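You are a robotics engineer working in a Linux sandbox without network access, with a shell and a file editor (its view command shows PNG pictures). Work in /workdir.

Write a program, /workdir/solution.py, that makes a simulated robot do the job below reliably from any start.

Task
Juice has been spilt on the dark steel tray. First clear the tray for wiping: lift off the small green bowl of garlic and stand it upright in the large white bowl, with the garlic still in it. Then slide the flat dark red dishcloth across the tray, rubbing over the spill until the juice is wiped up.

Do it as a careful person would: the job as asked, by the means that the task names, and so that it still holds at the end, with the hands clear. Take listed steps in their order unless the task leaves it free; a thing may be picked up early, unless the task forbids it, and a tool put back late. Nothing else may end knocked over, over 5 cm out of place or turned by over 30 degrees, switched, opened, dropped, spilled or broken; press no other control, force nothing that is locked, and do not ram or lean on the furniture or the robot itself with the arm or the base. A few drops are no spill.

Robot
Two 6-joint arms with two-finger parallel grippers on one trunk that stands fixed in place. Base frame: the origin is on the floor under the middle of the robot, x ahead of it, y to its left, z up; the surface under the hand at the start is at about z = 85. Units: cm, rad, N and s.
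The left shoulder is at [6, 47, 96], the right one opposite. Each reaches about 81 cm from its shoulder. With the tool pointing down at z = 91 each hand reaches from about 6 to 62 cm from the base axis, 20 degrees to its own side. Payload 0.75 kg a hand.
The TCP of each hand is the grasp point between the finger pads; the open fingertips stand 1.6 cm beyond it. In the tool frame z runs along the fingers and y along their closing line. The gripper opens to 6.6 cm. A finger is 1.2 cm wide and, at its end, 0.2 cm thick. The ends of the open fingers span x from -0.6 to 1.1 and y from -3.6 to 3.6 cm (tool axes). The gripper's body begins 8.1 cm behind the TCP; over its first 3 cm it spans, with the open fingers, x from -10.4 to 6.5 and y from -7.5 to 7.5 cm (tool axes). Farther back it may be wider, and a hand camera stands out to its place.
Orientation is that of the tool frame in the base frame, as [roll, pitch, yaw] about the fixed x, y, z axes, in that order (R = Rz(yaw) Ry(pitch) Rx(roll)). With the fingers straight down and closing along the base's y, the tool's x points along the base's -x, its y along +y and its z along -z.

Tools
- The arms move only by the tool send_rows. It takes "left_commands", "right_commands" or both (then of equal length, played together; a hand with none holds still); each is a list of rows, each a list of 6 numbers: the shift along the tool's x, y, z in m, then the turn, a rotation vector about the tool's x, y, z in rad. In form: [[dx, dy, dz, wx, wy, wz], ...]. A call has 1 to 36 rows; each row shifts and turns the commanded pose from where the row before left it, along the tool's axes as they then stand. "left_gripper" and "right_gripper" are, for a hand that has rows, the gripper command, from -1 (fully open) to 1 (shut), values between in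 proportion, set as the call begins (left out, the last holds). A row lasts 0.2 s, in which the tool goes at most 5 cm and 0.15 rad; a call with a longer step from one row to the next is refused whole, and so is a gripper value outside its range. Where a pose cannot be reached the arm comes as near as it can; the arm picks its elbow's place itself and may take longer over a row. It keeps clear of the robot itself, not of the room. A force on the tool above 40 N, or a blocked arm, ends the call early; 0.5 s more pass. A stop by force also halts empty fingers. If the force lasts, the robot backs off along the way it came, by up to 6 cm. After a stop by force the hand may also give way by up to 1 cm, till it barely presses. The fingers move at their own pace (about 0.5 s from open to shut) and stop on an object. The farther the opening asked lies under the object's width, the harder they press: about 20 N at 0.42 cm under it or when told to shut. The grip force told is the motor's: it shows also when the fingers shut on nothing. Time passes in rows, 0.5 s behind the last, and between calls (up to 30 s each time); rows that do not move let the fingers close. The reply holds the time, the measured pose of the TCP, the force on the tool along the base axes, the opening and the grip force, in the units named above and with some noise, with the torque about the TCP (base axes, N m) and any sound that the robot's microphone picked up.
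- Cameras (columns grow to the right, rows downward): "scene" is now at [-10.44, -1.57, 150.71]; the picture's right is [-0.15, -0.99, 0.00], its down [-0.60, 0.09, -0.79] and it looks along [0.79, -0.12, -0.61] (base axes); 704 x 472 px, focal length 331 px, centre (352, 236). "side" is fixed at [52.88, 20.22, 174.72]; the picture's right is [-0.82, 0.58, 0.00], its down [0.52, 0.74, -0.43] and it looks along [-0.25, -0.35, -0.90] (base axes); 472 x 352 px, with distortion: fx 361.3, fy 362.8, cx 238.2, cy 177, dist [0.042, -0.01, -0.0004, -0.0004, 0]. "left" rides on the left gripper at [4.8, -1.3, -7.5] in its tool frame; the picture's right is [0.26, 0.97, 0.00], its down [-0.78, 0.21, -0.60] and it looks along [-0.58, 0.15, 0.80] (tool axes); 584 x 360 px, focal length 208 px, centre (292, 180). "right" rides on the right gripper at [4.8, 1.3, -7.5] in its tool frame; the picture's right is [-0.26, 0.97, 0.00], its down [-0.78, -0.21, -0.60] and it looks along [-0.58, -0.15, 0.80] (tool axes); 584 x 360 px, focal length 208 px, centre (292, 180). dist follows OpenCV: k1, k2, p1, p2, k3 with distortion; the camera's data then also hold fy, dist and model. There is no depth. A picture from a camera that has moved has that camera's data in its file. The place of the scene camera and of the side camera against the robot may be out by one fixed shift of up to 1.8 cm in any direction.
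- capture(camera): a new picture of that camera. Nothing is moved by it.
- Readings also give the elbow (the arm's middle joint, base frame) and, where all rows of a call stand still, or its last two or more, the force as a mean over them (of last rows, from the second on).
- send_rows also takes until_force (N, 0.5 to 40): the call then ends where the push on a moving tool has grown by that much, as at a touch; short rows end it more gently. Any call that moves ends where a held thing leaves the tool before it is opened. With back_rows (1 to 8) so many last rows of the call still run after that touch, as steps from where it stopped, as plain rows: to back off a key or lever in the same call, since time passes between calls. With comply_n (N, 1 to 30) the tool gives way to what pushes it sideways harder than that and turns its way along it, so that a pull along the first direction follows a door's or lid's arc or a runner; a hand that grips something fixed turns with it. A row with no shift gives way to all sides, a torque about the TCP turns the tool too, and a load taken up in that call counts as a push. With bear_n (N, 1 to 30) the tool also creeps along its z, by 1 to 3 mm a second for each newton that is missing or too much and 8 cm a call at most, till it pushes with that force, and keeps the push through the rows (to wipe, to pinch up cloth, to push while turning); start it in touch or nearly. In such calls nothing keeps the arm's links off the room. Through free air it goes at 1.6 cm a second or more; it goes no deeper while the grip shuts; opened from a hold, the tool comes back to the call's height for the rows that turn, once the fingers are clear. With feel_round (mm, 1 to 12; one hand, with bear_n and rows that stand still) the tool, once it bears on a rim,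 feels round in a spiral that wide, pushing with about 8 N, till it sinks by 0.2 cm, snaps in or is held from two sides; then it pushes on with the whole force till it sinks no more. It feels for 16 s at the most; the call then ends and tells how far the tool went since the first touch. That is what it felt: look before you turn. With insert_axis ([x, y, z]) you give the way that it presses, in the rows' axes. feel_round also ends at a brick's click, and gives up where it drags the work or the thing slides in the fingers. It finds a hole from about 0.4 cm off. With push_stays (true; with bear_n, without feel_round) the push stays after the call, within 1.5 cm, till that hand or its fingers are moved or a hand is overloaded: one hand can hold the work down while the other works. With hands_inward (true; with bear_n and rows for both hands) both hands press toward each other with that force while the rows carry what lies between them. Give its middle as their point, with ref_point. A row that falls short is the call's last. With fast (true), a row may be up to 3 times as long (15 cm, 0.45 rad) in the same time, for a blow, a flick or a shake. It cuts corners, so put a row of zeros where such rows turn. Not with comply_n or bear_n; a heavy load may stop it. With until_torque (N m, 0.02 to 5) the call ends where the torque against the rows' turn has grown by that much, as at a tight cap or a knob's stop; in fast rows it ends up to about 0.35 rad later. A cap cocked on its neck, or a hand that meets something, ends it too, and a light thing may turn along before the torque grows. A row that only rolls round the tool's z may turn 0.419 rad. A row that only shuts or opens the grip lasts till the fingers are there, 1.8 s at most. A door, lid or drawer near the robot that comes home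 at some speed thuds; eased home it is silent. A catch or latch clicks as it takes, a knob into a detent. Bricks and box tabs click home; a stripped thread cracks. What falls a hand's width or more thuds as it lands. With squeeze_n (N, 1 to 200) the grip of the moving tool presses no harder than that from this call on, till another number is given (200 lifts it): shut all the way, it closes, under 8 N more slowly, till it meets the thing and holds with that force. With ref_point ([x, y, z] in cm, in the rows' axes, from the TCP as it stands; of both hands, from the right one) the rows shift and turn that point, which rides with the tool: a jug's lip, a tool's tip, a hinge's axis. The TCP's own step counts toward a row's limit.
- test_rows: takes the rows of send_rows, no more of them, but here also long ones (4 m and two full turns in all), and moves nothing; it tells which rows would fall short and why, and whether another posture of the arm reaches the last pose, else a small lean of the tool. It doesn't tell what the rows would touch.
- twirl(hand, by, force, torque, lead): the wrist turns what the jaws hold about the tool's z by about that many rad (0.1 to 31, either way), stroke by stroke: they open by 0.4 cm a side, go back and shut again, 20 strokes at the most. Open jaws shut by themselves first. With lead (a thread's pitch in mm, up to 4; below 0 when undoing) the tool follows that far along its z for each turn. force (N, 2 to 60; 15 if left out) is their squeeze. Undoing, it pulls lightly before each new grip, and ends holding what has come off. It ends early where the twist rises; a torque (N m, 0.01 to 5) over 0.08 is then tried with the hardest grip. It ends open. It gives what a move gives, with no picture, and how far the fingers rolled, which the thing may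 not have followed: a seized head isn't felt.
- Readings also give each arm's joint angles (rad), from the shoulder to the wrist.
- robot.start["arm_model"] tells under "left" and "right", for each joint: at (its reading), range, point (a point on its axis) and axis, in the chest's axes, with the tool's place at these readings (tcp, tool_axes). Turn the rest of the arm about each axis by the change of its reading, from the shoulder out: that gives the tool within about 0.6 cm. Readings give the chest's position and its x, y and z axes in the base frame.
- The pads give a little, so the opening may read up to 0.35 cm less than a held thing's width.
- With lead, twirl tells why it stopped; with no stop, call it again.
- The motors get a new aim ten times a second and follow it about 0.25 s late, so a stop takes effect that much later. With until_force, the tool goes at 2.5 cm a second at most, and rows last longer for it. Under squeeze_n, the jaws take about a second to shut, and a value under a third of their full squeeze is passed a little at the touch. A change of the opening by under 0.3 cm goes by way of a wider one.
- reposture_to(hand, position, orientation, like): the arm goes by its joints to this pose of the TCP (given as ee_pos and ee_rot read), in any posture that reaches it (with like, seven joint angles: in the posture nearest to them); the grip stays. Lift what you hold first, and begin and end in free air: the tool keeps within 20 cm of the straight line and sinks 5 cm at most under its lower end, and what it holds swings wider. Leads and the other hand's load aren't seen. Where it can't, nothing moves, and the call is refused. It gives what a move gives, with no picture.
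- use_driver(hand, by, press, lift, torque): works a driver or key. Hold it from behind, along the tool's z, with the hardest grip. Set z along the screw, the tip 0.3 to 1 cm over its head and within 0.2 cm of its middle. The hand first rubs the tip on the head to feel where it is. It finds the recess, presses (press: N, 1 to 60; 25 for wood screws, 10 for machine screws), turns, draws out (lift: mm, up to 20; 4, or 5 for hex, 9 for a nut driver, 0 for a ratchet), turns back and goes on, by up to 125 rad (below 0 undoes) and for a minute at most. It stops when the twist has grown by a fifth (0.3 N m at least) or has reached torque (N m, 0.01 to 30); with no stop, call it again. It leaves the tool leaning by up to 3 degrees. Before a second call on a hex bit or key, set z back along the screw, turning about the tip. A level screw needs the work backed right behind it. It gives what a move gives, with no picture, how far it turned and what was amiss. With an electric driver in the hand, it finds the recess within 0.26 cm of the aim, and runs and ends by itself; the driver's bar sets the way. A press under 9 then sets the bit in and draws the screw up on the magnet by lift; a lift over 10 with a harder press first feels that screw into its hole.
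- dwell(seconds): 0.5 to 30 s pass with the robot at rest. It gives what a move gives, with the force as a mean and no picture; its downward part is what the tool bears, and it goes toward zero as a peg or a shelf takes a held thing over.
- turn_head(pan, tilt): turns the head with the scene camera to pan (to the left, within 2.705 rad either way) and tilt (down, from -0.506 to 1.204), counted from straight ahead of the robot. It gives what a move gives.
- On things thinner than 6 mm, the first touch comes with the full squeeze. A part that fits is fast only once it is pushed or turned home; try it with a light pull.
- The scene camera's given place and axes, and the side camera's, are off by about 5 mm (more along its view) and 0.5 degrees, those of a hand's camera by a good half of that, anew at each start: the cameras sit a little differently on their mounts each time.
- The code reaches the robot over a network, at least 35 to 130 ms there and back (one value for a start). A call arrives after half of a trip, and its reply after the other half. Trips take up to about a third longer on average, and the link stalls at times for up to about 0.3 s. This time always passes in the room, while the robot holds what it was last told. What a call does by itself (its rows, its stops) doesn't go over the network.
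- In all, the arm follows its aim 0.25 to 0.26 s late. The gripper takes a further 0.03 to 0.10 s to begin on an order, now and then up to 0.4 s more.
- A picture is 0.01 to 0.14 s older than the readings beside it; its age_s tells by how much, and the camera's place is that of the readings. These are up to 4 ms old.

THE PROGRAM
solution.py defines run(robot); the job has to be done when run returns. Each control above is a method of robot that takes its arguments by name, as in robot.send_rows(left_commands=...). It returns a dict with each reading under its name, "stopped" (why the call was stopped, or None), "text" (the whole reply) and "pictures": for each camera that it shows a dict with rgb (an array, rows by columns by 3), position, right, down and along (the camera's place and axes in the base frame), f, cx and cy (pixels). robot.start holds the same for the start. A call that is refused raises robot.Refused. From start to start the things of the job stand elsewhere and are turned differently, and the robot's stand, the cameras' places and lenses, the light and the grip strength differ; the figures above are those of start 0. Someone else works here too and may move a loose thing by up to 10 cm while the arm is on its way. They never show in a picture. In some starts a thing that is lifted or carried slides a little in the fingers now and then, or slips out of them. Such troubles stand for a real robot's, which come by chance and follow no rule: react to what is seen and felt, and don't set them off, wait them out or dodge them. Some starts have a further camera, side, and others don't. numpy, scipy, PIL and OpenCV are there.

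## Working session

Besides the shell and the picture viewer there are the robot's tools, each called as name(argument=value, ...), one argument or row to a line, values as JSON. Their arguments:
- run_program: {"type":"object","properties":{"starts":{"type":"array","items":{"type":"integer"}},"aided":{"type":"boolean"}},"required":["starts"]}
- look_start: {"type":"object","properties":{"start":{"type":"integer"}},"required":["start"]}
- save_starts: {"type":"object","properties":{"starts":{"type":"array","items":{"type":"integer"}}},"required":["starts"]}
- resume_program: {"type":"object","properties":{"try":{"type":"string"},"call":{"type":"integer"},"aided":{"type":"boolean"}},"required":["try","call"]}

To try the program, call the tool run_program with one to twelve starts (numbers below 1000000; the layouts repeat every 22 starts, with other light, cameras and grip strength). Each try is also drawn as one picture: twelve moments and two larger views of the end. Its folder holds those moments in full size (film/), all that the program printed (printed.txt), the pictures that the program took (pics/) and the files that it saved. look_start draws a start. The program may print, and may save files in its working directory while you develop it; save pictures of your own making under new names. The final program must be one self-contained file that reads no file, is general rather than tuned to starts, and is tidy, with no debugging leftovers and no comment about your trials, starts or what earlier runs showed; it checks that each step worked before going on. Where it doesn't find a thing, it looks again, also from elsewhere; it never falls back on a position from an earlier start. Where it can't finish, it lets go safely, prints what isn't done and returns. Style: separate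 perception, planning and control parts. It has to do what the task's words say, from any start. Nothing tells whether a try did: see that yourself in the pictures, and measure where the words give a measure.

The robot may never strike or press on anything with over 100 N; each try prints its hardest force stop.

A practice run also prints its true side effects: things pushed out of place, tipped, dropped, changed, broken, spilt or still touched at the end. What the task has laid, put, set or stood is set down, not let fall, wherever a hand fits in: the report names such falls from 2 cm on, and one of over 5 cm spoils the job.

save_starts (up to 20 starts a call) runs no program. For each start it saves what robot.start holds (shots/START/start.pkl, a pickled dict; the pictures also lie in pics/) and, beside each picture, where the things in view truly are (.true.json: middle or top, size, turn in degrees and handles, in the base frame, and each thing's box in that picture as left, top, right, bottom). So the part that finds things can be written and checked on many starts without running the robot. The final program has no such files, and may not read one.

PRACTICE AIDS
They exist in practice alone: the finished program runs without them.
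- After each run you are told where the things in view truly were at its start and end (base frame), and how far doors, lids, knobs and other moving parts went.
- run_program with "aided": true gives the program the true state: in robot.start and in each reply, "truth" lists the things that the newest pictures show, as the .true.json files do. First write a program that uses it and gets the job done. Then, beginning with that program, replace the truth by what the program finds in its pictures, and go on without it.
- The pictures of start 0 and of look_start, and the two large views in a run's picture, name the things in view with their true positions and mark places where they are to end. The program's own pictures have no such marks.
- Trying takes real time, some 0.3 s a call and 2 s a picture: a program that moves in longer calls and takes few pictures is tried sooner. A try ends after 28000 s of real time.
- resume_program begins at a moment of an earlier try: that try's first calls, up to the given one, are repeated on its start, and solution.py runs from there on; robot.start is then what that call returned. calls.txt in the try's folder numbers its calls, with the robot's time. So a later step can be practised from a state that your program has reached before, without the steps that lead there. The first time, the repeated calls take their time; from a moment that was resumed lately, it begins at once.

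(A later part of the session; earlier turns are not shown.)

run_program(
  starts=[11,16,12,13,14,15],
  aided=true,
)

```text
start 11: the program ran to its end; ended at 203 s after 119 calls; force stops 0; side effects: none; picture: runs/014_start11/film.png
truly, at the start (base frame, cm): green bowl middle [61.5, 5.1, 88.0], turned -90.0 degrees; mince bowl top [54.1, -26.6, 85.7], turned -156.0 degrees; dark red dishcloth middle [46.7, 1.8, 86.0], its own corners [[40.6, 8.3, 85.7], [40.5, -4.2, 85.7], [41.0, -4.5, 86.3], [40.9, 8.0, 86.3]], 52% lying open; cooker power key middle [40.3, 36.4, 91.0], slid to -0.0 (shut 0.0, open 0.2); cooker more key middle [40.3, 39.7, 91.0], slid to -0.0 (shut 0.0, open 0.2); dark steel tray middle [55.5, 13.1, 85.8], turned -90.0 degrees; large white bowl middle [54.1, -26.6, 89.3], turned -156.0 degrees; cooker less key middle [40.3, 42.8, 91.0], slid to -0.0 (shut 0.0, open 0.2); chopper cord middle [62.8, 22.8, 95.5]
truly, at the end (base frame, cm): green bowl middle [55.0, -25.9, 88.3], turned -95.0 degrees; mince bowl top [54.1, -26.6, 85.7], turned -156.0 degrees; dark red dishcloth middle [48.1, 3.2, 85.9], its own corners [[42.1, 9.6, 85.7], [41.9, -2.9, 85.7], [42.4, -3.1, 86.3], [42.3, 9.3, 86.3]], 54% lying open; cooker more key middle [40.3, 39.7, 91.0], slid to -0.0 (shut 0.0, open 0.2); cooker less key middle [40.3, 42.8, 91.0], slid to -0.0 (shut 0.0, open 0.2); cooker power key middle [40.3, 36.4, 91.0], slid to -0.0 (shut 0.0, open 0.2); brown bowl middle [34.5, -50.5, 87.6], turned -90.0 degrees; teal chopper motor middle [36.2, 72.1, 108.3], turned -152.0 degrees; teal chopper lid middle [38.1, 73.1, 99.2], turned -66.0 degrees; steel stock pot middle [60.5, 47.4, 100.5], turned -90.0 degrees; soup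 spoon middle [41.0, -62.0, 85.9], turned -2.0 degrees; steel chopper bowl middle [38.1, 73.1, 91.6], turned -66.0 degrees; black induction cooker middle [55.7, 47.3, 88.0], turned -90.0 degrees; white chopper spindle middle [38.1, 73.1, 93.1], turned -90.0 degrees; large white bowl middle [54.1, -26.6, 89.3], turned -156.0 degrees
truly, parts that move: cooker power key slides from 0 (shut) to 2 (open) mm: -0 at the start, -0 to -0 on the way, -0 at the end; cooker more key slides from 0 (shut) to 2 (open) mm: -0 at the start, -0 to -0 on the way, -0 at the end; cooker less key slides from 0 (shut) to 2 (open) mm: -0 at the start, -0 to -0 on the way, -0 at the end; top right drawer unit drawer slides from 0 (shut) to 495 (open) mm: 0 at the start, 0 to 0 on the way, 0 at the end; second right drawer unit drawer slides from 0 (shut) to 495 (open) mm: 0 at the start, 0 to 0 on the way, 0 at the end; top left drawer unit drawer slides from 0 (shut) to 495 (open) mm: 0 at the start, 0 to 0 on the way, 0 at the end
Done True

start 16: the program ran to its end; ended at 197 s after 117 calls; force stops 0; side effects: none; picture: runs/014_start16/film.png
truly, at the start (base frame, cm): green bowl middle [61.5, 5.1, 88.0], turned -90.0 degrees; mince bowl top [50.5, -27.2, 85.7], turned -62.0 degrees; dark red dishcloth middle [46.7, 1.8, 86.0], its own corners [[40.6, 8.3, 85.7], [40.5, -4.2, 85.7], [41.0, -4.5, 86.3], [40.9, 8.0, 86.3]], 52% lying open; cooker power key middle [40.3, 36.4, 91.0], slid to -0.0 (shut 0.0, open 0.2); cooker more key middle [40.3, 39.7, 91.0], slid to -0.0 (shut 0.0, open 0.2); cooker less key middle [40.3, 42.8, 91.0], slid to -0.0 (shut 0.0, open 0.2); dark steel tray middle [55.5, 13.1, 85.8], turned -90.0 degrees; chopper cord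 middle [62.8, 22.8, 95.5]; large white bowl middle [50.5, -27.2, 89.3], turned -62.0 degrees; steel stock pot middle [60.5, 47.4, 100.5], turned -90.0 degrees; black induction cooker middle [55.7, 47.3, 88.0], turned -90.0 degrees; brown bowl middle [34.5, -50.5, 87.6], turned -90.0 degrees
truly, at the end (base frame, cm): green bowl middle [52.1, -26.6, 88.3], turned -106.0 degrees; mince bowl top [50.5, -27.2, 85.7], turned -62.0 degrees; dark red dishcloth middle [47.8, 2.7, 85.9], its own corners [[41.9, 9.2, 85.7], [41.5, -3.3, 85.7], [42.0, -3.5, 86.3], [42.1, 8.9, 86.3]], 55% lying open; cooker more key middle [40.3, 39.7, 91.0], slid to -0.0 (shut 0.0, open 0.2); cooker less key middle [40.3, 42.8, 91.0], slid to -0.0 (shut 0.0, open 0.2); cooker power key middle [40.3, 36.4, 91.0], slid to -0.0 (shut 0.0, open 0.2); brown bowl middle [34.5, -50.5, 87.6], turned -90.0 degrees; teal chopper motor middle [36.2, 72.1, 108.3], turned -152.0 degrees; teal chopper lid middle [38.1, 73.1, 99.2], turned -66.0 degrees; large white bowl middle [50.5, -27.2, 89.3], turned -62.0 degrees; soup spoon middle [41.0, -62.0, 85.9], turned -2.0 degrees; steel stock pot middle [60.5, 47.4, 100.5], turned -90.0 degrees; steel chopper bowl middle [38.1, 73.1, 91.6], turned -66.0 degrees; black induction cooker middle [55.7, 47.3, 88.0], turned -90.0 degrees; white chopper spindle middle [38.1, 73.1, 93.1], turned -90.0 degrees
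truly, parts that move: cooker power key slides from 0 (shut) to 2 (open) mm: -0 at the start, -0 to -0 on the way, -0 at the end; cooker more key slides from 0 (shut) to 2 (open) mm: -0 at the start, -0 to -0 on the way, -0 at the end; cooker less key slides from 0 (shut) to 2 (open) mm: -0 at the start, -0 to -0 on the way, -0 at the end; top right drawer unit drawer slides from 0 (shut) to 495 (open) mm: 0 at the start, 0 to 0 on the way, 0 at the end; second right drawer unit drawer slides from 0 (shut) to 495 (open) mm: 0 at the start, 0 to 0 on the way, 0 at the end
Done True

start 12: the program ran to its end; ended at 147 s after 82 calls; force stops 0; side effects: none; picture: runs/014_start12/film.png
truly, at the start (base frame, cm): green bowl middle [56.5, 5.1, 88.0], turned -90.0 degrees; mince bowl top [45.7, -22.1, 85.7], turned -149.0 degrees; dark red dishcloth middle [41.7, 1.8, 86.0], its own corners [[35.6, 8.2, 85.7], [35.5, -4.2, 85.7], [36.0, -4.5, 86.3], [35.9, 8.0, 86.3]], 52% lying open; crescent key middle [31.8, 72.4, 117.3], slid to -0.0 (shut 0.0, open 0.3); round middle key middle [33.1, 73.1, 117.3], slid to -0.0 (shut 0.0, open 0.3); pulse key middle [34.4, 73.8, 117.3], slid to -0.0 (shut 0.0, open 0.3); teal chopper motor middle [31.2, 72.1, 108.3], turned -152.0 degrees; teal chopper lid middle [33.1, 73.1, 99.2], turned -66.0 degrees; steel chopper bowl middle [33.1, 73.1, 91.6], turned -66.0 degrees; white chopper spindle middle [33.1, 73.1, 93.1], turned -90.0 degrees; large white bowl middle [45.7, -22.1, 89.3], turned -149.0 degrees; cooker less key middle [35.3, 42.8, 91.0], slid to -0.0 (shut 0.0, open 0.2); cooker more key middle [35.3, 39.7, 91.0], slid to -0.0 (shut 0.0, open 0.2); steel stock pot middle [55.5, 47.4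, 100.5], turned -90.0 degrees; cooker power key middle [35.3, 36.4, 91.0], slid to -0.0 (shut 0.0, open 0.2); dark steel tray middle [50.5, 13.1, 85.8], turned -90.0 degrees
truly, at the end (base frame, cm): green bowl middle [46.9, -21.1, 88.3], turned -103.0 degrees; mince bowl top [45.7, -22.1, 85.7], turned -149.0 degrees; dark red dishcloth middle [43.1, 2.8, 85.9], its own corners [[37.2, 9.4, 85.7], [36.8, -3.1, 85.7], [37.3, -3.4, 86.3], [37.4, 9.0, 86.3]], 53% lying open; cooker more key middle [35.3, 39.7, 91.0], slid to -0.0 (shut 0.0, open 0.2); cooker less key middle [35.3, 42.8, 91.0], slid to -0.0 (shut 0.0, open 0.2); cooker power key middle [35.3, 36.4, 91.0], slid to -0.0 (shut 0.0, open 0.2); brown bowl middle [29.5, -50.5, 87.6], turned -90.0 degrees; crescent key middle [31.8, 72.4, 117.3], slid to -0.0 (shut 0.0, open 0.3); round middle key middle [33.1, 73.1, 117.3], slid to -0.0 (shut 0.0, open 0.3); teal chopper motor middle [31.2, 72.1, 108.3], turned -152.0 degrees; pulse key middle [34.4, 73.8, 117.3], slid to -0.0 (shut 0.0, open 0.3); steel stock pot middle [55.5, 47.4, 100.5], turned -90.0 degrees; teal chopper lid middle [33.1, 73.1, 99.2], turned -66.0 degrees; soup spoon middle [36.0, -62.0, 85.9], turned -2.0 degrees; large white bowl middle [45.7, -22.1, 89.3], turned -149.0 degrees; black induction cooker middle [50.7, 47.3, 88.0], turned -90.0 degrees
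truly, parts that move: crescent key slides from 0 (shut) to 3 (open) mm: -0 at the start, -0 to -0 on the way, -0 at the end; round middle key slides from 0 (shut) to 3 (open) mm: -0 at the start, -0 to -0 on the way, -0 at the end; pulse key slides from 0 (shut) to 3 (open) mm: -0 at the start, -0 to -0 on the way, -0 at the end; cooker less key slides from 0 (shut) to 2 (open) mm: -0 at the start, -0 to -0 on the way, -0 at the end; cooker more key slides from 0 (shut) to 2 (open) mm: -0 at the start, -0 to -0 on the way, -0 at the end; cooker power key slides from 0 (shut) to 2 (open) mm: -0 at the start, -0 to -0 on the way, -0 at the end; top right drawer unit drawer slides from 0 (shut) to 495 (open) mm: 0 at the start, 0 to 0 on the way, 0 at the end; top left drawer unit drawer slides from 0 (shut) to 495 (open) mm: 0 at the start, 0 to 0 on the way, 0 at the end
Done True

start 13: the program ran to its end; ended at 159 s after 84 calls; force stops 0; side effects: none; picture: runs/014_start13/film.png
truly, at the start (base frame, cm): green bowl middle [56.5, 5.1, 88.0], turned -90.0 degrees; mince bowl top [35.0, -21.8, 85.7], turned 88.0 degrees; dark red dishcloth middle [41.7, 1.8, 86.0], its own corners [[35.6, 8.2, 85.7], [35.5, -4.2, 85.7], [36.0, -4.5, 86.3], [35.9, 8.0, 86.3]], 52% lying open; large white bowl middle [35.0, -21.8, 89.3], turned 88.0 degrees; cooker power key middle [35.3, 36.4, 91.0], slid to -0.0 (shut 0.0, open 0.2); cooker more key middle [35.3, 39.7, 91.0], slid to -0.0 (shut 0.0, open 0.2); dark steel tray middle [50.5, 13.1, 85.8], turned -90.0 degrees; chopper cord middle [57.8, 22.8, 95.5]; cooker less key middle [35.3, 42.8, 91.0], slid to -0.0 (shut 0.0, open 0.2)
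truly, at the end (base frame, cm): green bowl middle [35.0, -20.2, 88.3], turned -96.0 degrees; mince bowl top [35.0, -21.8, 85.7], turned 88.0 degrees; dark red dishcloth middle [42.6, 3.1, 85.9], its own corners [[37.0, 9.9, 85.7], [36.1, -2.5, 85.7], [36.6, -2.8, 86.3], [37.2, 9.6, 86.3]], 53% lying open; cooker more key middle [35.3, 39.7, 91.0], slid to -0.0 (shut 0.0, open 0.2); cooker less key middle [35.3, 42.8, 91.0], slid to -0.0 (shut 0.0, open 0.2); cooker power key middle [35.3, 36.4, 91.0], slid to -0.0 (shut 0.0, open 0.2); brown bowl middle [29.5, -50.5, 87.6], turned -90.0 degrees; large white bowl middle [35.0, -21.8, 89.3], turned 88.0 degrees; teal chopper motor middle [31.2, 72.1, 108.3], turned -152.0 degrees; teal chopper lid middle [33.1, 73.1, 99.2], turned -66.0 degrees; steel stock pot middle [55.5, 47.4, 100.5], turned -90.0 degrees; soup spoon middle [36.0, -62.0, 85.9], turned -2.0 degrees; black induction cooker middle [50.7, 47.3, 88.0], turned -90.0 degrees; steel chopper bowl middle [33.1, 73.1, 91.6], turned -66.0 degrees; white chopper spindle middle [33.1, 73.1, 93.1], turned -90.0 degrees; chopper cord middle [57.8, 22.8, 95.5]
truly, parts that move: cooker power key slides from 0 (shut) to 2 (open) mm: -0 at the start, -0 to -0 on the way, -0 at the end; cooker more key slides from 0 (shut) to 2 (open) mm: -0 at the start, -0 to -0 on the way, -0 at the end; cooker less key slides from 0 (shut) to 2 (open) mm: -0 at the start, -0 to -0 on the way, -0 at the end; top right drawer unit drawer slides from 0 (shut) to 495 (open) mm: 0 at the start, 0 to 0 on the way, 0 at the end
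Done True

start 14: the program ran to its end; ended at 178 s after 108 calls; force stops 0; side effects: none; picture: runs/014_start14/film.png
truly, at the start (base frame, cm): green bowl middle [56.5, 5.1, 88.0], turned -90.0 degrees; mince bowl top [39.1, -24.7, 85.7], turned 32.0 degrees; dark red dishcloth middle [41.7, 1.8, 86.0], its own corners [[35.6, 8.3, 85.7], [35.5, -4.2, 85.7], [36.0, -4.5, 86.3], [35.9, 8.0, 86.3]], 52% lying open; large white bowl middle [39.1, -24.7, 89.3], turned 32.0 degrees; cooker power key middle [35.3, 36.4, 91.0], slid to -0.0 (shut 0.0, open 0.2); dark steel tray middle [50.5, 13.1, 85.8], turned -90.0 degrees; cooker more key middle [35.3, 39.7, 91.0], slid to -0.0 (shut 0.0, open 0.2); chopper cord middle [57.8, 22.8, 95.5]; cooker less key middle [35.3, 42.8, 91.0], slid to -0.0 (shut 0.0, open 0.2); brown bowl middle [29.5, -50.5, 87.6], turned -90.0 degrees
truly, at the end (base frame, cm): green bowl middle [40.5, -24.0, 88.3], turned -89.0 degrees; mince bowl top [39.1, -24.7, 85.7], turned 32.0 degrees; dark red dishcloth middle [43.5, 3.4, 85.9], its own corners [[37.7, 10.1, 85.7], [37.0, -2.4, 85.7], [37.5, -2.6, 86.3], [38.0, 9.8, 86.3]], 54% lying open; cooker more key middle [35.3, 39.7, 91.0], slid to -0.0 (shut 0.0, open 0.2); cooker power key middle [35.3, 36.4, 91.0], slid to -0.0 (shut 0.0, open 0.2); cooker less key middle [35.3, 42.8, 91.0], slid to -0.0 (shut 0.0, open 0.2); brown bowl middle [29.5, -50.5, 87.6], turned -90.0 degrees; large white bowl middle [39.1, -24.7, 89.3], turned 32.0 degrees; teal chopper motor middle [31.2, 72.1, 108.3], turned -152.0 degrees; steel stock pot middle [55.5, 47.4, 100.5], turned -90.0 degrees; teal chopper lid middle [33.1, 73.1, 99.2], turned -66.0 degrees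; black induction cooker middle [50.7, 47.3, 88.0], turned -90.0 degrees; soup spoon middle [36.0, -62.0, 85.9], turned -2.0 degrees; steel chopper bowl middle [33.1, 73.1, 91.6], turned -66.0 degrees; white chopper spindle middle [33.1, 73.1, 93.1], turned -90.0 degrees; chopper cord middle [57.8, 22.8, 95.5]
truly, parts that move: cooker power key slides from 0 (shut) to 2 (open) mm: -0 at the start, -0 to -0 on the way, -0 at the end; cooker more key slides from 0 (shut) to 2 (open) mm: -0 at the start, -0 to -0 on the way, -0 at the end; cooker less key slides from 0 (shut) to 2 (open) mm: -0 at the start, -0 to -0 on the way, -0 at the end; top right drawer unit drawer slides from 0 (shut) to 495 (open) mm: 0 at the start, 0 to 0 on the way, 0 at the end; top left drawer unit drawer slides from 0 (shut) to 495 (open) mm: 0 at the start, 0 to 0 on the way, 0 at the end
Done True

start 15: the program ran to its end; ended at 173 s after 144 calls; force stops 3, the hardest at 40 N; side effects: mince bowl was pushed out of place; mince bowl is still touched; picture: runs/014_start15/film.png
truly, at the start (base frame, cm): green bowl middle [56.5, 5.1, 88.0], turned -90.0 degrees; mince bowl top [39.6, -22.4, 85.7], turned -14.0 degrees; dark red dishcloth middle [41.7, 1.8, 86.0], its own corners [[35.6, 8.2, 85.7], [35.5, -4.2, 85.7], [36.0, -4.5, 86.3], [35.9, 8.0, 86.3]], 52% lying open; large white bowl middle [39.6, -22.4, 89.3], turned -14.0 degrees; cooker power key middle [35.3, 36.4, 91.0], slid to -0.0 (shut 0.0, open 0.2); dark steel tray middle [50.5, 13.1, 85.8], turned -90.0 degrees; cooker more key middle [35.3, 39.7, 91.0], slid to -0.0 (shut 0.0, open 0.2); chopper cord middle [57.8, 22.8, 95.5]; cooker less key middle [35.3, 42.8, 91.0],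 slid to -0.0 (shut 0.0, open 0.2); brown bowl middle [29.5, -50.5, 87.6], turned -90.0 degrees
truly, at the end (base frame, cm): green bowl middle [57.2, -7.8, 88.7], turned -158.0 degrees; mince bowl top [20.0, -41.9, 88.2], turned 66.0 degrees; dark red dishcloth middle [41.7, 1.8, 86.0], its own corners [[35.7, 8.3, 85.7], [35.5, -4.2, 85.7], [36.0, -4.4, 86.3], [35.9, 8.0, 86.3]], 53% lying open; large white bowl middle [21.1, -40.5, 91.3], turned 66.0 degrees; cooker more key middle [35.3, 39.7, 91.0], slid to -0.0 (shut 0.0, open 0.2); cooker less key middle [35.3, 42.8, 91.0], slid to -0.0 (shut 0.0, open 0.2); cooker power key middle [35.3, 36.4, 91.0], slid to -0.0 (shut 0.0, open 0.2); brown bowl middle [30.1, -51.4, 87.6], turned -93.0 degrees; teal chopper lid middle [33.1, 73.1, 99.2], turned -66.0 degrees; steel stock pot middle [55.5, 47.4, 100.5], turned -90.0 degrees; soup spoon middle [36.0, -62.0, 85.9], turned -2.0 degrees; black induction cooker middle [50.7, 47.3, 88.0], turned -90.0 degrees; steel chopper bowl middle [33.1, 73.1, 91.6], turned -66.0 degrees; chopper cord middle [57.8, 22.8, 95.5]; wooden spatula middle [37.0, -71.5, 85.6], turned 2.0 degrees
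truly, parts that move: cooker power key slides from 0 (shut) to 2 (open) mm: -0 at the start, -0 to -0 on the way, -0 at the end; cooker more key slides from 0 (shut) to 2 (open) mm: -0 at the start, -0 to -0 on the way, -0 at the end; cooker less key slides from 0 (shut) to 2 (open) mm: -0 at the start, -0 to -0 on the way, -0 at the end
<run_path>.Setback: the white bowl is not to be seen
```

```bash
cd /workdir && grep -vE "^[0-9]+ r 1 t|capture (right|side|left|scene)$" runs/014_start15/log.txt | cut -c1-175 | head -75
```

```text
1 l 9 t 2.4 [21.05, 39.86, 113.01] F [7.1, -3.3, 7.5] w 6.6 0.0 q4 1.874 
2 r 9 t 4.8 [21.37, -39.82, 112.84] F [8.3, 4.6, 8.4] w 6.6 0.0 q4 1.873 
4 capture scene G[56.5, 5.1, 88.0] tilt 0 yaw -90.0 C[41.7, 1.8, 86.0] tilt None yaw None W[39.6, -22.4, 89.3] tilt 0 yaw -14.0
 * scene Rim[56.03  4.21 90.7 ] n[-0.  0.  1.] s0.57 Rim[ 38.3 -23.9  93.6] n[0. 0. 1.] s0.47
6 r 17 t 10.6 [48.06, -4.15, 99.19] F [-14.7, -16.1, -4.5] w 3.7 0.1 q4 1.155 
7 capture right T[50.5, 13.1, 85.8] tilt 0 yaw -90.0
 * look Rim[56.03  5.8  91.31] n[-0.03  0.    1.  ] s0.70 lean 31.61
 * look Rim[55.74  5.82 91.06] n[-0.  0.  1.] s0.68 lean 31.61
 * shift [-0.28  1.61  0.  ] relay None
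 * garlic 0.89
9 r 7 t 12.9 [50.73, 0.45, 93.09] F [-16.7, -18.1, -1.9] w 3.79 0.1 q4 1.011 
 * look Rim[55.58  5.95 91.01] n[-0.01  0.    1.  ] s0.62 lean 35.04
11 r 4 t 14.6 [51.99, 2.34, 90.06] F [-20.1, -22.6, -2.2] w 3.79 0.1 q4 0.883 
 * look Rim[55.53  5.98 91.02] n[-0.01  0.    1.  ] s0.54 lean 35.04
 * pinch error [-0.1  -0.18 -0.02]
13 r 2 t 16.0 [52.04, 2.38, 90.11] F [-16.1, -18.8, 0.1] w 2.4 0.0 q4 0.878 
20 r 5 t 25.2 [50.96, 1.41, 91.45] F [21.2, 23.4, -4.3] w 0.43 32.1 q4 0.915 
21 capture right G[55.3, 5.0, 90.5] tilt 15 yaw -83.0
 * held Rim[0.57 5.26 0.98] n[ 0.04  0.3  -0.95] s0.39 base Rim[53.94  5.43 93.44] n[-0.2  -0.16  0.97] s0.39 tilt 14.84
 * overlap 2.32
22 r 6 t 27.2 [47.13, -3.12, 93.38] F [-4.2, -3.5, -10.5] w 0.43 32.0 q4 0.796 
23 capture right G[50.7, 0.5, 90.9] tilt 4 yaw -82.0
 * held Rim[0.53 5.32 1.04] n[ 0.05  0.29 -0.96] s0.41 base Rim[50.42  1.21 93.66] n[0.04 0.04 1.  ] s0.41 tilt 3.28
 * overlap 2.22
 * sight Rim[ 38.02 -22.19  93.6 ] n[0. 0. 1.] s0.45 Rim[50.06  1.39 93.67] n[0.06 0.02 1.  ] s0.37
25 r 12 t 29.9 [40.8, -14.81, 101.75] F [-11.8, -11.1, -6.3] w 0.0 25.1 q4 1.426 stopped in row 9 (right hand): the held thing left the tool; the commanded pose is now the mea
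Starting the step again: the right arm's move ended early (stopped in row 9 (right hand): the held thing left the tool; the commanded pose is now the measured one).
26 capture right G[44.3, -8.0, 88.6] tilt 26 yaw -55.0
27 r 2 t 31.3 [40.88, -14.62, 101.71] F [-12.7, -12.4, -6.8] w 1.5 0.2 q4 1.412 
29 r 12 t 34.5 [21.71, -39.61, 113.0] F [7.9, 4.8, 7.0] w 1.5 0.0 q4 1.857 
 * scene Rim[45.7  -8.96 90.7 ] n[-0. -0.  1.] s0.24 Rim[ 38.5 -22.6  93.6] n[0. 0. 1.] s0.49
35 r 13 t 40.1 [39.53, -14.81, 100.64] F [1.8, 0.8, 6.0] w 3.0 0.0 q4 1.602 
 * look Rim[43.99 -8.14 91.34] n[-0.03 -0.29  0.96] s0.49 lean 19.00
 * shift [-1.63  2.24  0.  ] relay None
 * garlic 0.73
37 r 7 t 42.5 [39.32, -12.57, 93.29] F [4.0, 3.5, 13.8] w 3.83 4.1 q4 1.93 
38 capture right W[39.3, -22.3, 89.5] tilt 2 yaw -17.0
 * look Rim[43.34 -8.18 91.57] n[ 0.01 -0.41  0.91] s0.39 lean 32.54
39 r 4 t 44.4 [40.34, -11.33, 90.57] F [5.4, -4.0, 24.8] w 3.85 0.0 q4 1.981 
40 capture right G[45.0, -8.5, 88.9] tilt 47 yaw -63.0 W[36.4, -19.6, 91.3] tilt 28 yaw -45.0
 * look Rim[ 40.79 -11.56  93.04] n[-0.04 -0.48  0.88] s0.28 lean 36.80
Starting the step again: the green bowl is no longer where it was.
41 r 8 t 46.8 [36.9, -13.68, 95.16] F [1.7, -0.1, -10.7] w 3.92 0.1 q4 2.004 
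42 r 12 t 49.8 [21.48, -39.49, 112.78] F [9.1, 5.6, 7.7] w 3.92 0.0 q4 1.869 
44 capture scene G[46.2, -7.8, 88.7] tilt 29 yaw -73.0 W[34.9, -20.3, 89.3] tilt 0 yaw -49.0
 * scene Rim[46.16 -8.53 90.7 ] n[-0. -0.  1.] s0.28 Rim[ 32.  -19.5  93.6] n[0. 0. 1.] s0.49
46 r 13 t 54.9 [40.09, -14.26, 100.67] F [1.9, 1.2, 7.2] w 3.01 0.0 q4 1.566 
 * look Rim[45.91 -8.36 91.29] n[-0.   -0.44  0.9 ] s0.57 lean 19.00
 * shift [-1.89  2.41  0.  ] relay None
 * garlic 0.66
48 r 8 t 57.3 [40.34, -12.72, 92.03] F [2.4, 1.1, 6.9] w 4.0 0.1 q4 1.988 
 * look Rim[45.29 -7.69 91.34] n[-0.01 -0.48  0.88] s0.33 lean 38.32
50 r 4 t 59.5 [41.79, -10.25, 91.48] F [1.5, 0.2, 1.3] w 6.17 0.0 q4 1.958 stopped in row 4 (right hand): the force on the tool passed its limit at 40 N (the readings are from
Starting the step again: the right arm's move ended early (stopped in row 4 (right hand): the force on the tool passed its limit at 40 N (the readings are from after the stop)
51 r 8 t 61.7 [39.51, -12.51, 98.33] F [7.4, 9.7, -5.1] w 4.63 0.0 q4 1.97 
52 r 12 t 64.8 [21.23, -39.93, 112.82] F [6.8, 3.1, 0.5] w 4.63 0.0 q4 1.874 
53 capture scene G[47.9, -7.7, 88.7] tilt 30 yaw -93.0 W[36.3, -18.1, 89.3] tilt 0 yaw -49.0
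 * scene Rim[47.97 -8.47 90.7 ] n[-0. -0.  1.] s0.26 Rim[ 33.3 -17.2  93.6] n[0. 0. 1.] s0.51
55 r 14 t 68.8 [41.59, -14.72, 100.92] F [2.4, 0.9, 5.4] w 3.04 0.0 q4 1.529 
 * look Rim[48.27 -7.46 90.43] n[-0.08 -0.29  0.95] s0.42 lean 19.00
 * shift [-1.59  3.41  0.  ] relay None
 * garlic 0.64
57 r 9 t 71.5 [42.88, -11.5, 91.68] F [3.5, 2.8, 8.2] w 3.85 0.7 q4 1.838 
 * look Rim[47.79 -6.93 91.18] n[-0.05 -0.42  0.9 ] s0.31 lean 34.45
59 r 4 t 73.6 [44.3, -9.41, 91.29] F [-12.9, -16.1, 31.7] w 4.63 17.1 q4 1.847 
60 capture right G[50.9, -7.7, 88.8] tilt 32 yaw -124.0 W[38.0, -16.1, 89.3] tilt 0 yaw -50.0
 * look Rim[50.46 -7.3  91.25] n[-0.01 -0.5   0.87] s0.33 lean 39.45
Starting the step again: the green bowl is no longer where it was.
61 r 8 t 76.0 [41.73, -11.69, 94.55] F [9.7, 10.4, -5.6] w 4.09 0.1 q4 1.88 
62 r 14 t 79.5 [21.17, -39.82, 112.97] F [9.1, 6.4, 7.8] w 4.09 0.1 q4 1.873 
63 capture scene W[36.2, -17.5, 89.3] tilt 0 yaw -49.0
 * scene Rim[51.34 -7.5  90.7 ] n[-0. -0.  1.] s0.26 Rim[ 33.4 -15.5  93.6] n[0. 0. 1.] s0.51
65 r 15 t 83.7 [44.72, -13.25, 100.99] F [3.2, 1.6, 6.4] w 2.98 0.1 q4 1.367 
 * look Rim[50.55 -8.44 91.32] n[ 0.   -0.49  0.87] s0.78 lean 19.00
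 * shift [-2.38  2.48  0.  ] relay None
```

View /workdir/runs/014_start15/film.png

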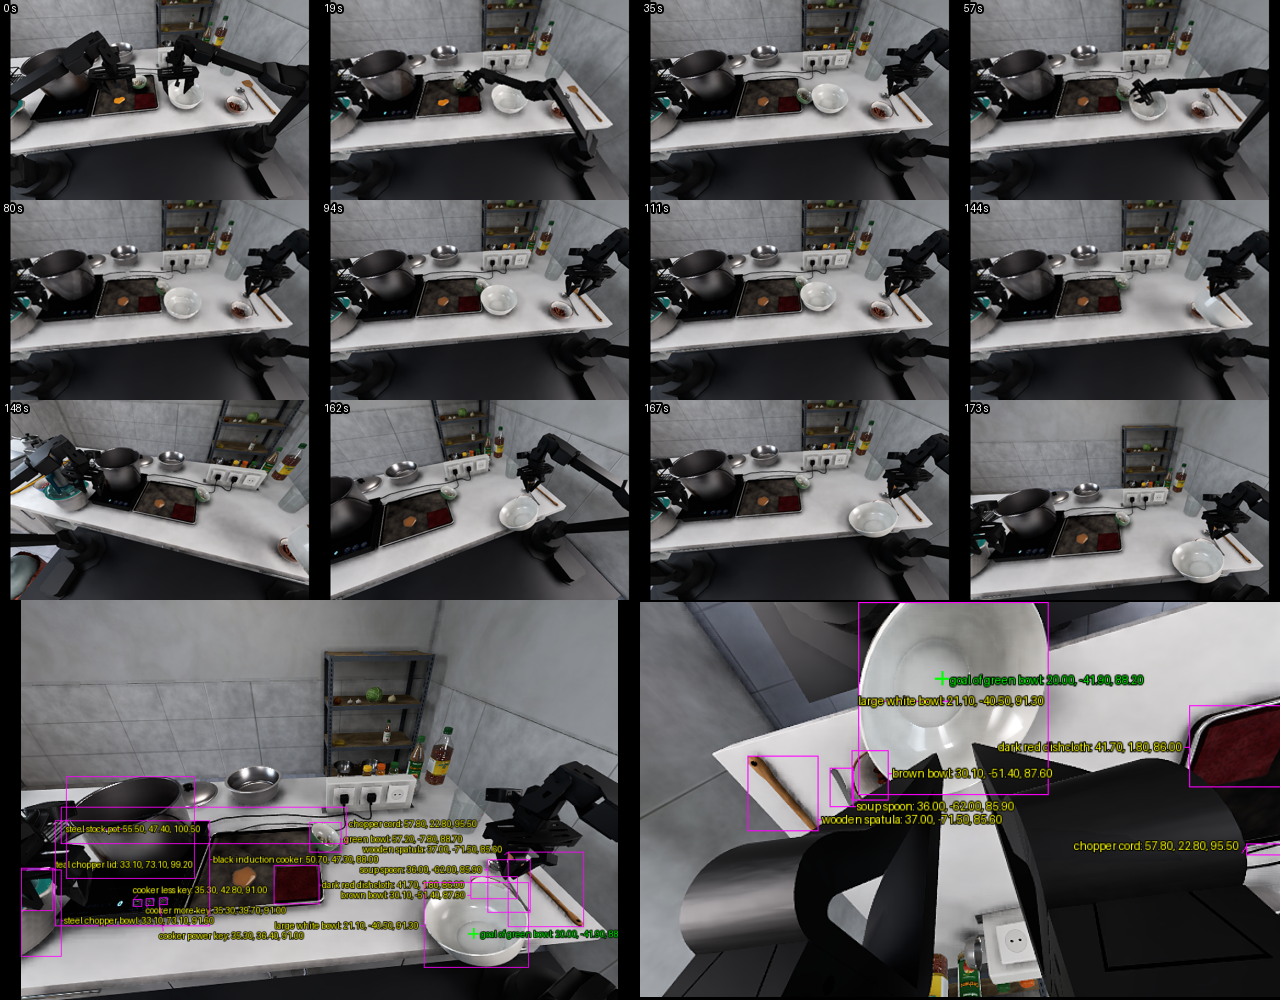

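```bash
cd /workdir; ls; wc -l dev/*.py; cat dev/build.sh; cat dev/a_perception.py
```

```text
__pycache__
dev
pics
runs
shots
solution.py
start0
viz
  333 dev/a_perception.py
  204 dev/b_planning.py
  400 dev/c_control.py
   10 dev/ends.py
   17 dev/film.py
   46 dev/lib.py
   12 dev/mont.py
   10 dev/pics.py
  937 dev/prog.py
   26 dev/spy.py
   14 dev/summ.py
    9 dev/t1.py
   16 dev/t2.py
   36 dev/u.py
 2070 total
#!/bin/bash
cd /workdir
cat dev/a_perception.py dev/b_planning.py dev/c_control.py > dev/prog.py
if [ "$1" = final ]; then cp dev/prog.py solution.py; else
cat dev/prog.py > solution.py
cat >> solution.py <<'F'

import sys; sys.path.insert(0,'/workdir/dev')
from spy import *
_run=run
def run(robot):
    import contextlib,traceback
    with open('log.txt','w') as f, contextlib.redirect_stdout(f):
        try: _run(Spy(robot))
        except Exception: traceback.print_exc(file=f)
    print(open('log.txt').read().strip().split('\n')[-1][:200])
F
fi
python3 -m py_compile solution.py
"""Clear the garlic bowl off the tray into the white bowl, then wipe up the juice.

Lengths are in cm and angles in rad, in the robot's base frame unless noted.
"""
from dataclasses import dataclass

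import cv2
import numpy as np
from scipy.optimize import least_squares
from scipy.spatial.transform import Rotation

UP = np.array([0.0, 0.0, 1.0])

# Measures of the counter and of the things on it.
COUNTER_Z = 85.0
WORK_AREA = (14.0, 80.0, -62.0, 48.0)       # x from, x to, y from, y to
BOWL_AREA = (16.0, 70.0, -62.0, 20.0)       # where the right arm could set a bowl down
TRAY_HALF = np.array([16.25, 19.25])
TRAY_FLOOR_Z = COUNTER_Z + 0.4
TRAY_RIM_Z = COUNTER_Z + 1.6
CLOTH_SIDE = 12.5
CLOTH_TOP_Z = TRAY_FLOOR_Z + 0.9
GREEN_RADIUS = 5.45                         # inner edge of the rim
GREEN_HEIGHT = 5.3
WHITE_RADIUS = 10.3
WHITE_PROFILE = ((8.6, WHITE_RADIUS), (6.5, 9.95), (4.5, 9.2), (3.5, 8.6), (2.5, 7.8), (1.0, 5.9))
WHITE_RIM_Z = COUNTER_Z + 8.6
WHITE_FLOOR_Z = COUNTER_Z + 0.7
JUICE_CELL = 0.25


def unit(vector):
    return vector / np.linalg.norm(vector)


def at_height(point, z):
    return np.array([point[0], point[1], z], float)


def angle_between(a, b):
    return float(np.arccos(np.clip(unit(a) @ unit(b), -1.0, 1.0)))


def gap_2d(a, b):
    return float(np.linalg.norm(np.asarray(a)[:2] - np.asarray(b)[:2]))


def turn_2d(angle):
    return np.array([[np.cos(angle), -np.sin(angle)], [np.sin(angle), np.cos(angle)]])


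# --------------------------------------------------------------------------
# Perception
# --------------------------------------------------------------------------

@dataclass
class Rim:
    """A bowl's rim: a circle in space."""
    centre: np.ndarray
    normal: np.ndarray
    support: float = 0.0        # share of the circle that the picture confirms

    def spokes(self, count):
        """Unit vectors all round, in the rim's plane."""
        first = unit(np.cross(self.normal, np.eye(3)[np.argmin(np.abs(self.normal))]))
        angles = np.linspace(0.0, 2 * np.pi, count, endpoint=False)[:, None]
        return np.cos(angles) * first + np.sin(angles) * np.cross(self.normal, first)

    @property
    def tilt(self):
        return angle_between(self.normal, UP)

    @property
    def foot(self):
        """The middle of the green bowl's underside."""
        return self.centre - GREEN_HEIGHT * self.normal


@dataclass
class Rectangle:
    centre: np.ndarray
    half: np.ndarray
    yaw: float

    def to_local(self, points):
        return (np.asarray(points)[..., :2] - self.centre) @ turn_2d(self.yaw)

    def to_base(self, points):
        return np.asarray(points) @ turn_2d(self.yaw).T + self.centre

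    def contains(self, points, margin=0.0):
        return np.all(np.abs(self.to_local(points)) <= self.half - margin, axis=-1)

    def grid(self):
        steps = [np.linspace(-half, half, 31) for half in self.half]
        return self.to_base(np.stack(np.meshgrid(*steps), axis=-1).reshape(-1, 2))


class View:
    """A picture with its camera, scaled so that the counter is neutral and near 1."""

    def __init__(self, picture, shift=(0.0, 0.0, 0.0)):
        self.origin = np.asarray(picture["position"], float) + shift
        self.axes = np.column_stack([picture[key] for key in ("right", "down", "along")])
        self.focal = float(picture["f"])
        self.middle = np.array([picture["cx"], picture["cy"]], float) - 0.5
        rgb = np.asarray(picture["rgb"], np.float32)
        low, high = rgb.min(axis=2), rgb.max(axis=2)
        pale = (low >= np.percentile(low, 85)) & (low > 0.6 * high)
        white = np.median(rgb[pale], axis=0) if pale.sum() > 100 else np.full(3, 200.0)
        self.rgb = (rgb / np.maximum(white, 60.0)).astype(np.float32)

    def turn_about(self, pivot, rotation):
        self.origin = pivot + rotation @ (self.origin - pivot)
        self.axes = rotation @ self.axes

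    def project(self, points):
        local = (points - self.origin) @ self.axes
        return self.middle + self.focal * local[..., :2] / np.maximum(local[..., 2:], 1e-2)

    def colours(self, points):
        """The colour seen toward each of a grid of points; black outside the picture."""
        pixels = np.clip(self.project(points), -9.0, 9999.0).astype(np.float32)
        return cv2.remap(self.rgb, pixels[..., 0], pixels[..., 1], cv2.INTER_LINEAR)

    def from_above(self, z, area, step):
        """The picture laid on a level plane: each cell's place and colour."""
        xs, ys = np.arange(area[0], area[1], step), np.arange(area[2], area[3], step)
        places = np.stack(np.meshgrid(xs, ys, [z], indexing="ij"), axis=-1)[:, :, 0]
        return places, self.colours(places)


def area_around(point, reach):
    return point[0] - reach, point[0] + reach, point[1] - reach, point[1] + reach


def greenness(rgb):
    red, green, blue = np.moveaxis(rgb, -1, 0)
    return (green - np.maximum(red, blue)) / (green + 0.15)


def blobs(mask, least):
    """The connected parts of a mask with at least so many cells, largest first."""
    count, labels, stats, _ = cv2.connectedComponentsWithStats(mask.astype(np.uint8))
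    order = sorted(range(1, count), key=lambda i: -stats[i, cv2.CC_STAT_AREA])
    return [labels == i for i in order if stats[i, cv2.CC_STAT_AREA] >= least]


def green_edge_rays(view, rim, spokes=120):
    """Sight lines to where the bowl's white inside first turns green, going outward."""
    radii = np.arange(1.0, 1.9 * GREEN_RADIUS, 0.04)
    points = rim.centre + rim.spokes(spokes)[:, None] * radii[:, None]
    colours = view.colours(points)
    green, light = greenness(colours), colours[..., 1]
    rays = []
    for spoke in range(spokes):
        hits = np.flatnonzero(green[spoke] > 0.07)
        if len(hits) == 0 or hits[0] < 15 or light[spoke, hits[0] - 15:hits[0]].max() < 0.25:
            continue
        first = hits[0]
        half = 0.5 * green[spoke, first:first + 10].max()
        edge = first - 5 + np.argmax(green[spoke, first - 5:first + 10] >= half)
        rays.append(unit(points[spoke, edge] - view.origin))
    return np.array(rays).reshape(-1, 3), spokes


def fit_green_rim(view, guess, height_doubt, tilt_doubt):
    """Fit the green bowl's rim near a guess, held to its height and tilt by their doubts."""
    across, along = guess.spokes(4)[:2]

    def rim_of(x):
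        return Rim(guess.centre + x[0] * across + x[1] * along + x[2] * guess.normal,
                   unit(guess.normal + x[3] * across + x[4] * along))

    def misses(x, rays):
        rim = rim_of(x)
        depth = (rim.centre - view.origin) @ rim.normal / (rays @ rim.normal)
        return np.linalg.norm(view.origin + depth[:, None] * rays - rim.centre, axis=1) - GREEN_RADIUS

    def cost(x, rays, scale):
        miss = misses(x, rays) / scale
        robust = np.sign(miss) * np.sqrt(np.log1p(miss ** 2))
        return np.concatenate([robust, [x[2] / height_doubt], x[3:] / tilt_doubt])

    x = np.zeros(5)
    for scale in (1.5, 0.6, 0.3, 0.25):
        rays, spokes = green_edge_rays(view, rim_of(x))
        if len(rays) < 0.2 * spokes:
            return None
        x = least_squares(cost, x, args=(rays, scale), max_nfev=40).x
    rim = rim_of(x)
    rim.support = np.sum(np.abs(misses(x, rays)) < 0.35) / spokes
    return rim if rim.support >= 0.2 else None


def find_green_bowl(view, rim_z=TRAY_FLOOR_Z + GREEN_HEIGHT, area=WORK_AREA):
    """Search a distant view for the upright green bowl."""
    step = 0.25
    places, colours = view.from_above(rim_z, area, step)
    found = []
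    for blob in blobs(greenness(colours) > 0.1, 3.0 / step ** 2)[:6]:
        patch = places[blob].mean(axis=0)
        away = unit(at_height(patch - view.origin, 0.0))
        for offset in (5.5, 2.5):
            rim = fit_green_rim(view, Rim(patch + offset * away, UP), 0.01, 0.001)
            if rim is not None:
                inside = view.colours(rim.centre + 0.7 * GREEN_RADIUS * rim.spokes(24)[None])
                if np.median(inside.min(axis=-1)) > 0.3:
                    found.append(rim)
    return max(found, key=lambda rim: rim.support, default=None)


def shows_garlic(view, rim):
    """Whether a close view finds cream-coloured cloves over much of the bowl's white floor."""
    points = rim.foot + 1.2 * rim.normal + rim.spokes(36)[:, None] * np.linspace(0.5, 3.0, 8)[:, None]
    red, _, blue = np.moveaxis(view.colours(points), -1, 0)
    log("garlic", float(np.mean((red > 0.15) & (red > 1.12 * blue))))
    return np.mean((red > 0.15) & (red > 1.12 * blue)) > 0.2


def find_white_bowl(view, area=BOWL_AREA, least=0.25):
    """Search the area for pale edges that follow the white bowl's rim and outline."""
    step, border = 0.2, 18.0
    wide = np.add(area, (-border, border, -border, border))
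    places, colours = view.from_above(WHITE_RIM_Z, wide, step)
    pale = ((colours.min(axis=2) > 0.27) & (greenness(colours) < 0.06)).astype(np.float32)
    grey = blur(colours.mean(axis=2), 0.8)
    slope = (cv2.Sobel(grey, cv2.CV_32F, 0, 1) + 1j * cv2.Sobel(grey, cv2.CV_32F, 1, 0)) / 8
    slope -= blur(slope, 2.0)                   # soft shadows are no edges
    edges = cv2.erode(pale, np.ones((5, 5))) * slope ** 2 / (np.abs(slope) ** 2 + 0.005 ** 2)
    edges = blur(edges, 1.2) - 0.5 * blur(edges, 6.0)
    paleness = cv2.blur(pale, (60, 60))

    # Places in the plane are complex numbers here, and edge directions doubled angles.
    outward = np.exp(2j * np.pi * np.arange(60) / 60)
    camera = complex(*view.origin[:2])

    def look_up(image, points):
        rows = np.clip(np.rint((points.real - wide[0]) / step).astype(int), 0, image.shape[0] - 1)
        columns = np.clip(np.rint((points.imag - wide[2]) / step).astype(int), 0, image.shape[1] - 1)
        return image[rows, columns]

    def best_in(box, spacing):
        centres = (np.arange(box[0], box[1], spacing)[:, None]
                   + 1j * np.arange(box[2], box[3], spacing)).reshape(-1, 1)
        centres = centres[look_up(paleness, centres[:, 0]) > 0.25]
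        if len(centres) == 0:
            return 0.0, (0.0, 0.0, 0.0)
        rim = outline = None
        for height, radius in WHITE_PROFILE:
            scale = (view.origin[2] - WHITE_RIM_Z) / (view.origin[2] - COUNTER_Z - height)
            ring = camera + scale * (centres + radius * outward - camera)
            if rim is None:
                rim = outline = ring
            outline = np.where(((ring - outline) / outward).real > 0, ring, outline)
        agreement = (look_up(edges, rim) + look_up(edges, outline)) / outward ** 2
        scores = agreement.real.mean(axis=1) / 2
        centre = centres[np.argmax(scores), 0]
        return float(scores.max()), (centre.real, centre.imag, WHITE_RIM_Z)

    _, coarse = best_in(area, 0.5)
    score, centre = best_in(area_around(coarse, 0.8), 0.1)
    return Rim(np.array(centre), UP, score) if score >= least else None


def blur(image, sigma):
    if np.iscomplexobj(image):
        return blur(image.real, sigma) + 1j * blur(image.imag, sigma)
    return cv2.GaussianBlur(np.ascontiguousarray(image, np.float32), (0, 0), sigma)


def correlate(image, kernel):
    return cv2.filter2D(image.astype(np.float32), -1, kernel.astype(np.float32),
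                        borderType=cv2.BORDER_CONSTANT)


def find_tray(view):
    """Match a dark rectangle of the tray's size that has a bright edge and pale counter round it."""
    step = 0.3
    places, colours = view.from_above(TRAY_RIM_Z, WORK_AREA, step)
    light = np.clip(colours.min(axis=2) / 0.7, 0.0, 1.0)
    lines = cv2.morphologyEx(light, cv2.MORPH_TOPHAT, np.ones((7, 7)))
    span = np.arange(-95, 96) * step
    offsets = np.stack(np.meshgrid(span, span, indexing="ij"), axis=-1)

    def match(yaw):
        depth = np.min(TRAY_HALF - np.abs(offsets @ turn_2d(yaw)), axis=-1)
        inner, outer = (depth > 0.8) & (depth < 3.0), (depth < 0.5) & (depth > -1.8)
        edge = np.abs(depth - 0.2) < 0.35
        score = correlate(light, outer / outer.sum() - inner / inner.sum())
        score += correlate(lines, edge / edge.sum())
        peak = np.unravel_index(np.argmax(score), score.shape)
        return score[peak], yaw, peak

    coarse = max(match(yaw) for yaw in np.radians(np.arange(-90, 90, 3)))
    score, yaw, peak = max(match(coarse[1] + turn) for turn in np.radians(np.arange(-2, 3)))
    return Rectangle(places[peak][:2], TRAY_HALF, yaw) if score > 0.3 else None


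def cloth_mask(colours):
    red, green, blue = np.moveaxis(colours, -1, 0)
    return (red > 0.07) & (red > 2.2 * np.maximum(green, blue) + 0.01)


def find_cloth(view, area=WORK_AREA):
    """The rectangle round the largest dark red patch, if that is a good part of the cloth."""
    step = 0.2
    places, colours = view.from_above(CLOTH_TOP_Z, area, step)
    mask = cloth_mask(blur(colours, 1.0)).astype(np.uint8)
    patches = blobs(cv2.morphologyEx(mask, cv2.MORPH_OPEN, np.ones((5, 5))), 0.4 * (CLOTH_SIDE / step) ** 2)
    if not patches:
        return None
    centre, size, degrees = cv2.minAreaRect(places[patches[0]][:, :2].astype(np.float32))
    if degrees > 45:
        size, degrees = size[::-1], degrees - 90
    return Rectangle(np.array(centre), np.array(size) / 2, np.radians(degrees))


def shows_cloth_at(view, point):
    _, colours = view.from_above(CLOTH_TOP_Z, area_around(point, 2.5), 0.25)
    log("cloth share", float(cloth_mask(blur(colours, 1.0)).mean()))
    return cloth_mask(blur(colours, 1.0)).mean() > 0.25


def find_juice(view, tray):
    """Places (x, y), one per cell of JUICE_CELL, where the tray's floor shows juice."""
    places, colours = view.from_above(TRAY_FLOOR_Z, area_around(tray.centre, 26.0), JUICE_CELL)
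    colours = blur(colours, 1.0)
    red, green, blue = np.moveaxis(colours, -1, 0)
    near_cloth = cv2.dilate(cloth_mask(colours).astype(np.uint8), np.ones((7, 7))) > 0
    orange = (red - 1.45 * blue > 0.07) & (green > 1.1 * blue)
    patches = blobs(orange & ~near_cloth & tray.contains(places, 1.0), 4)
    return np.concatenate([places[patch][:, :2] for patch in patches] + [np.empty((0, 2))])
```

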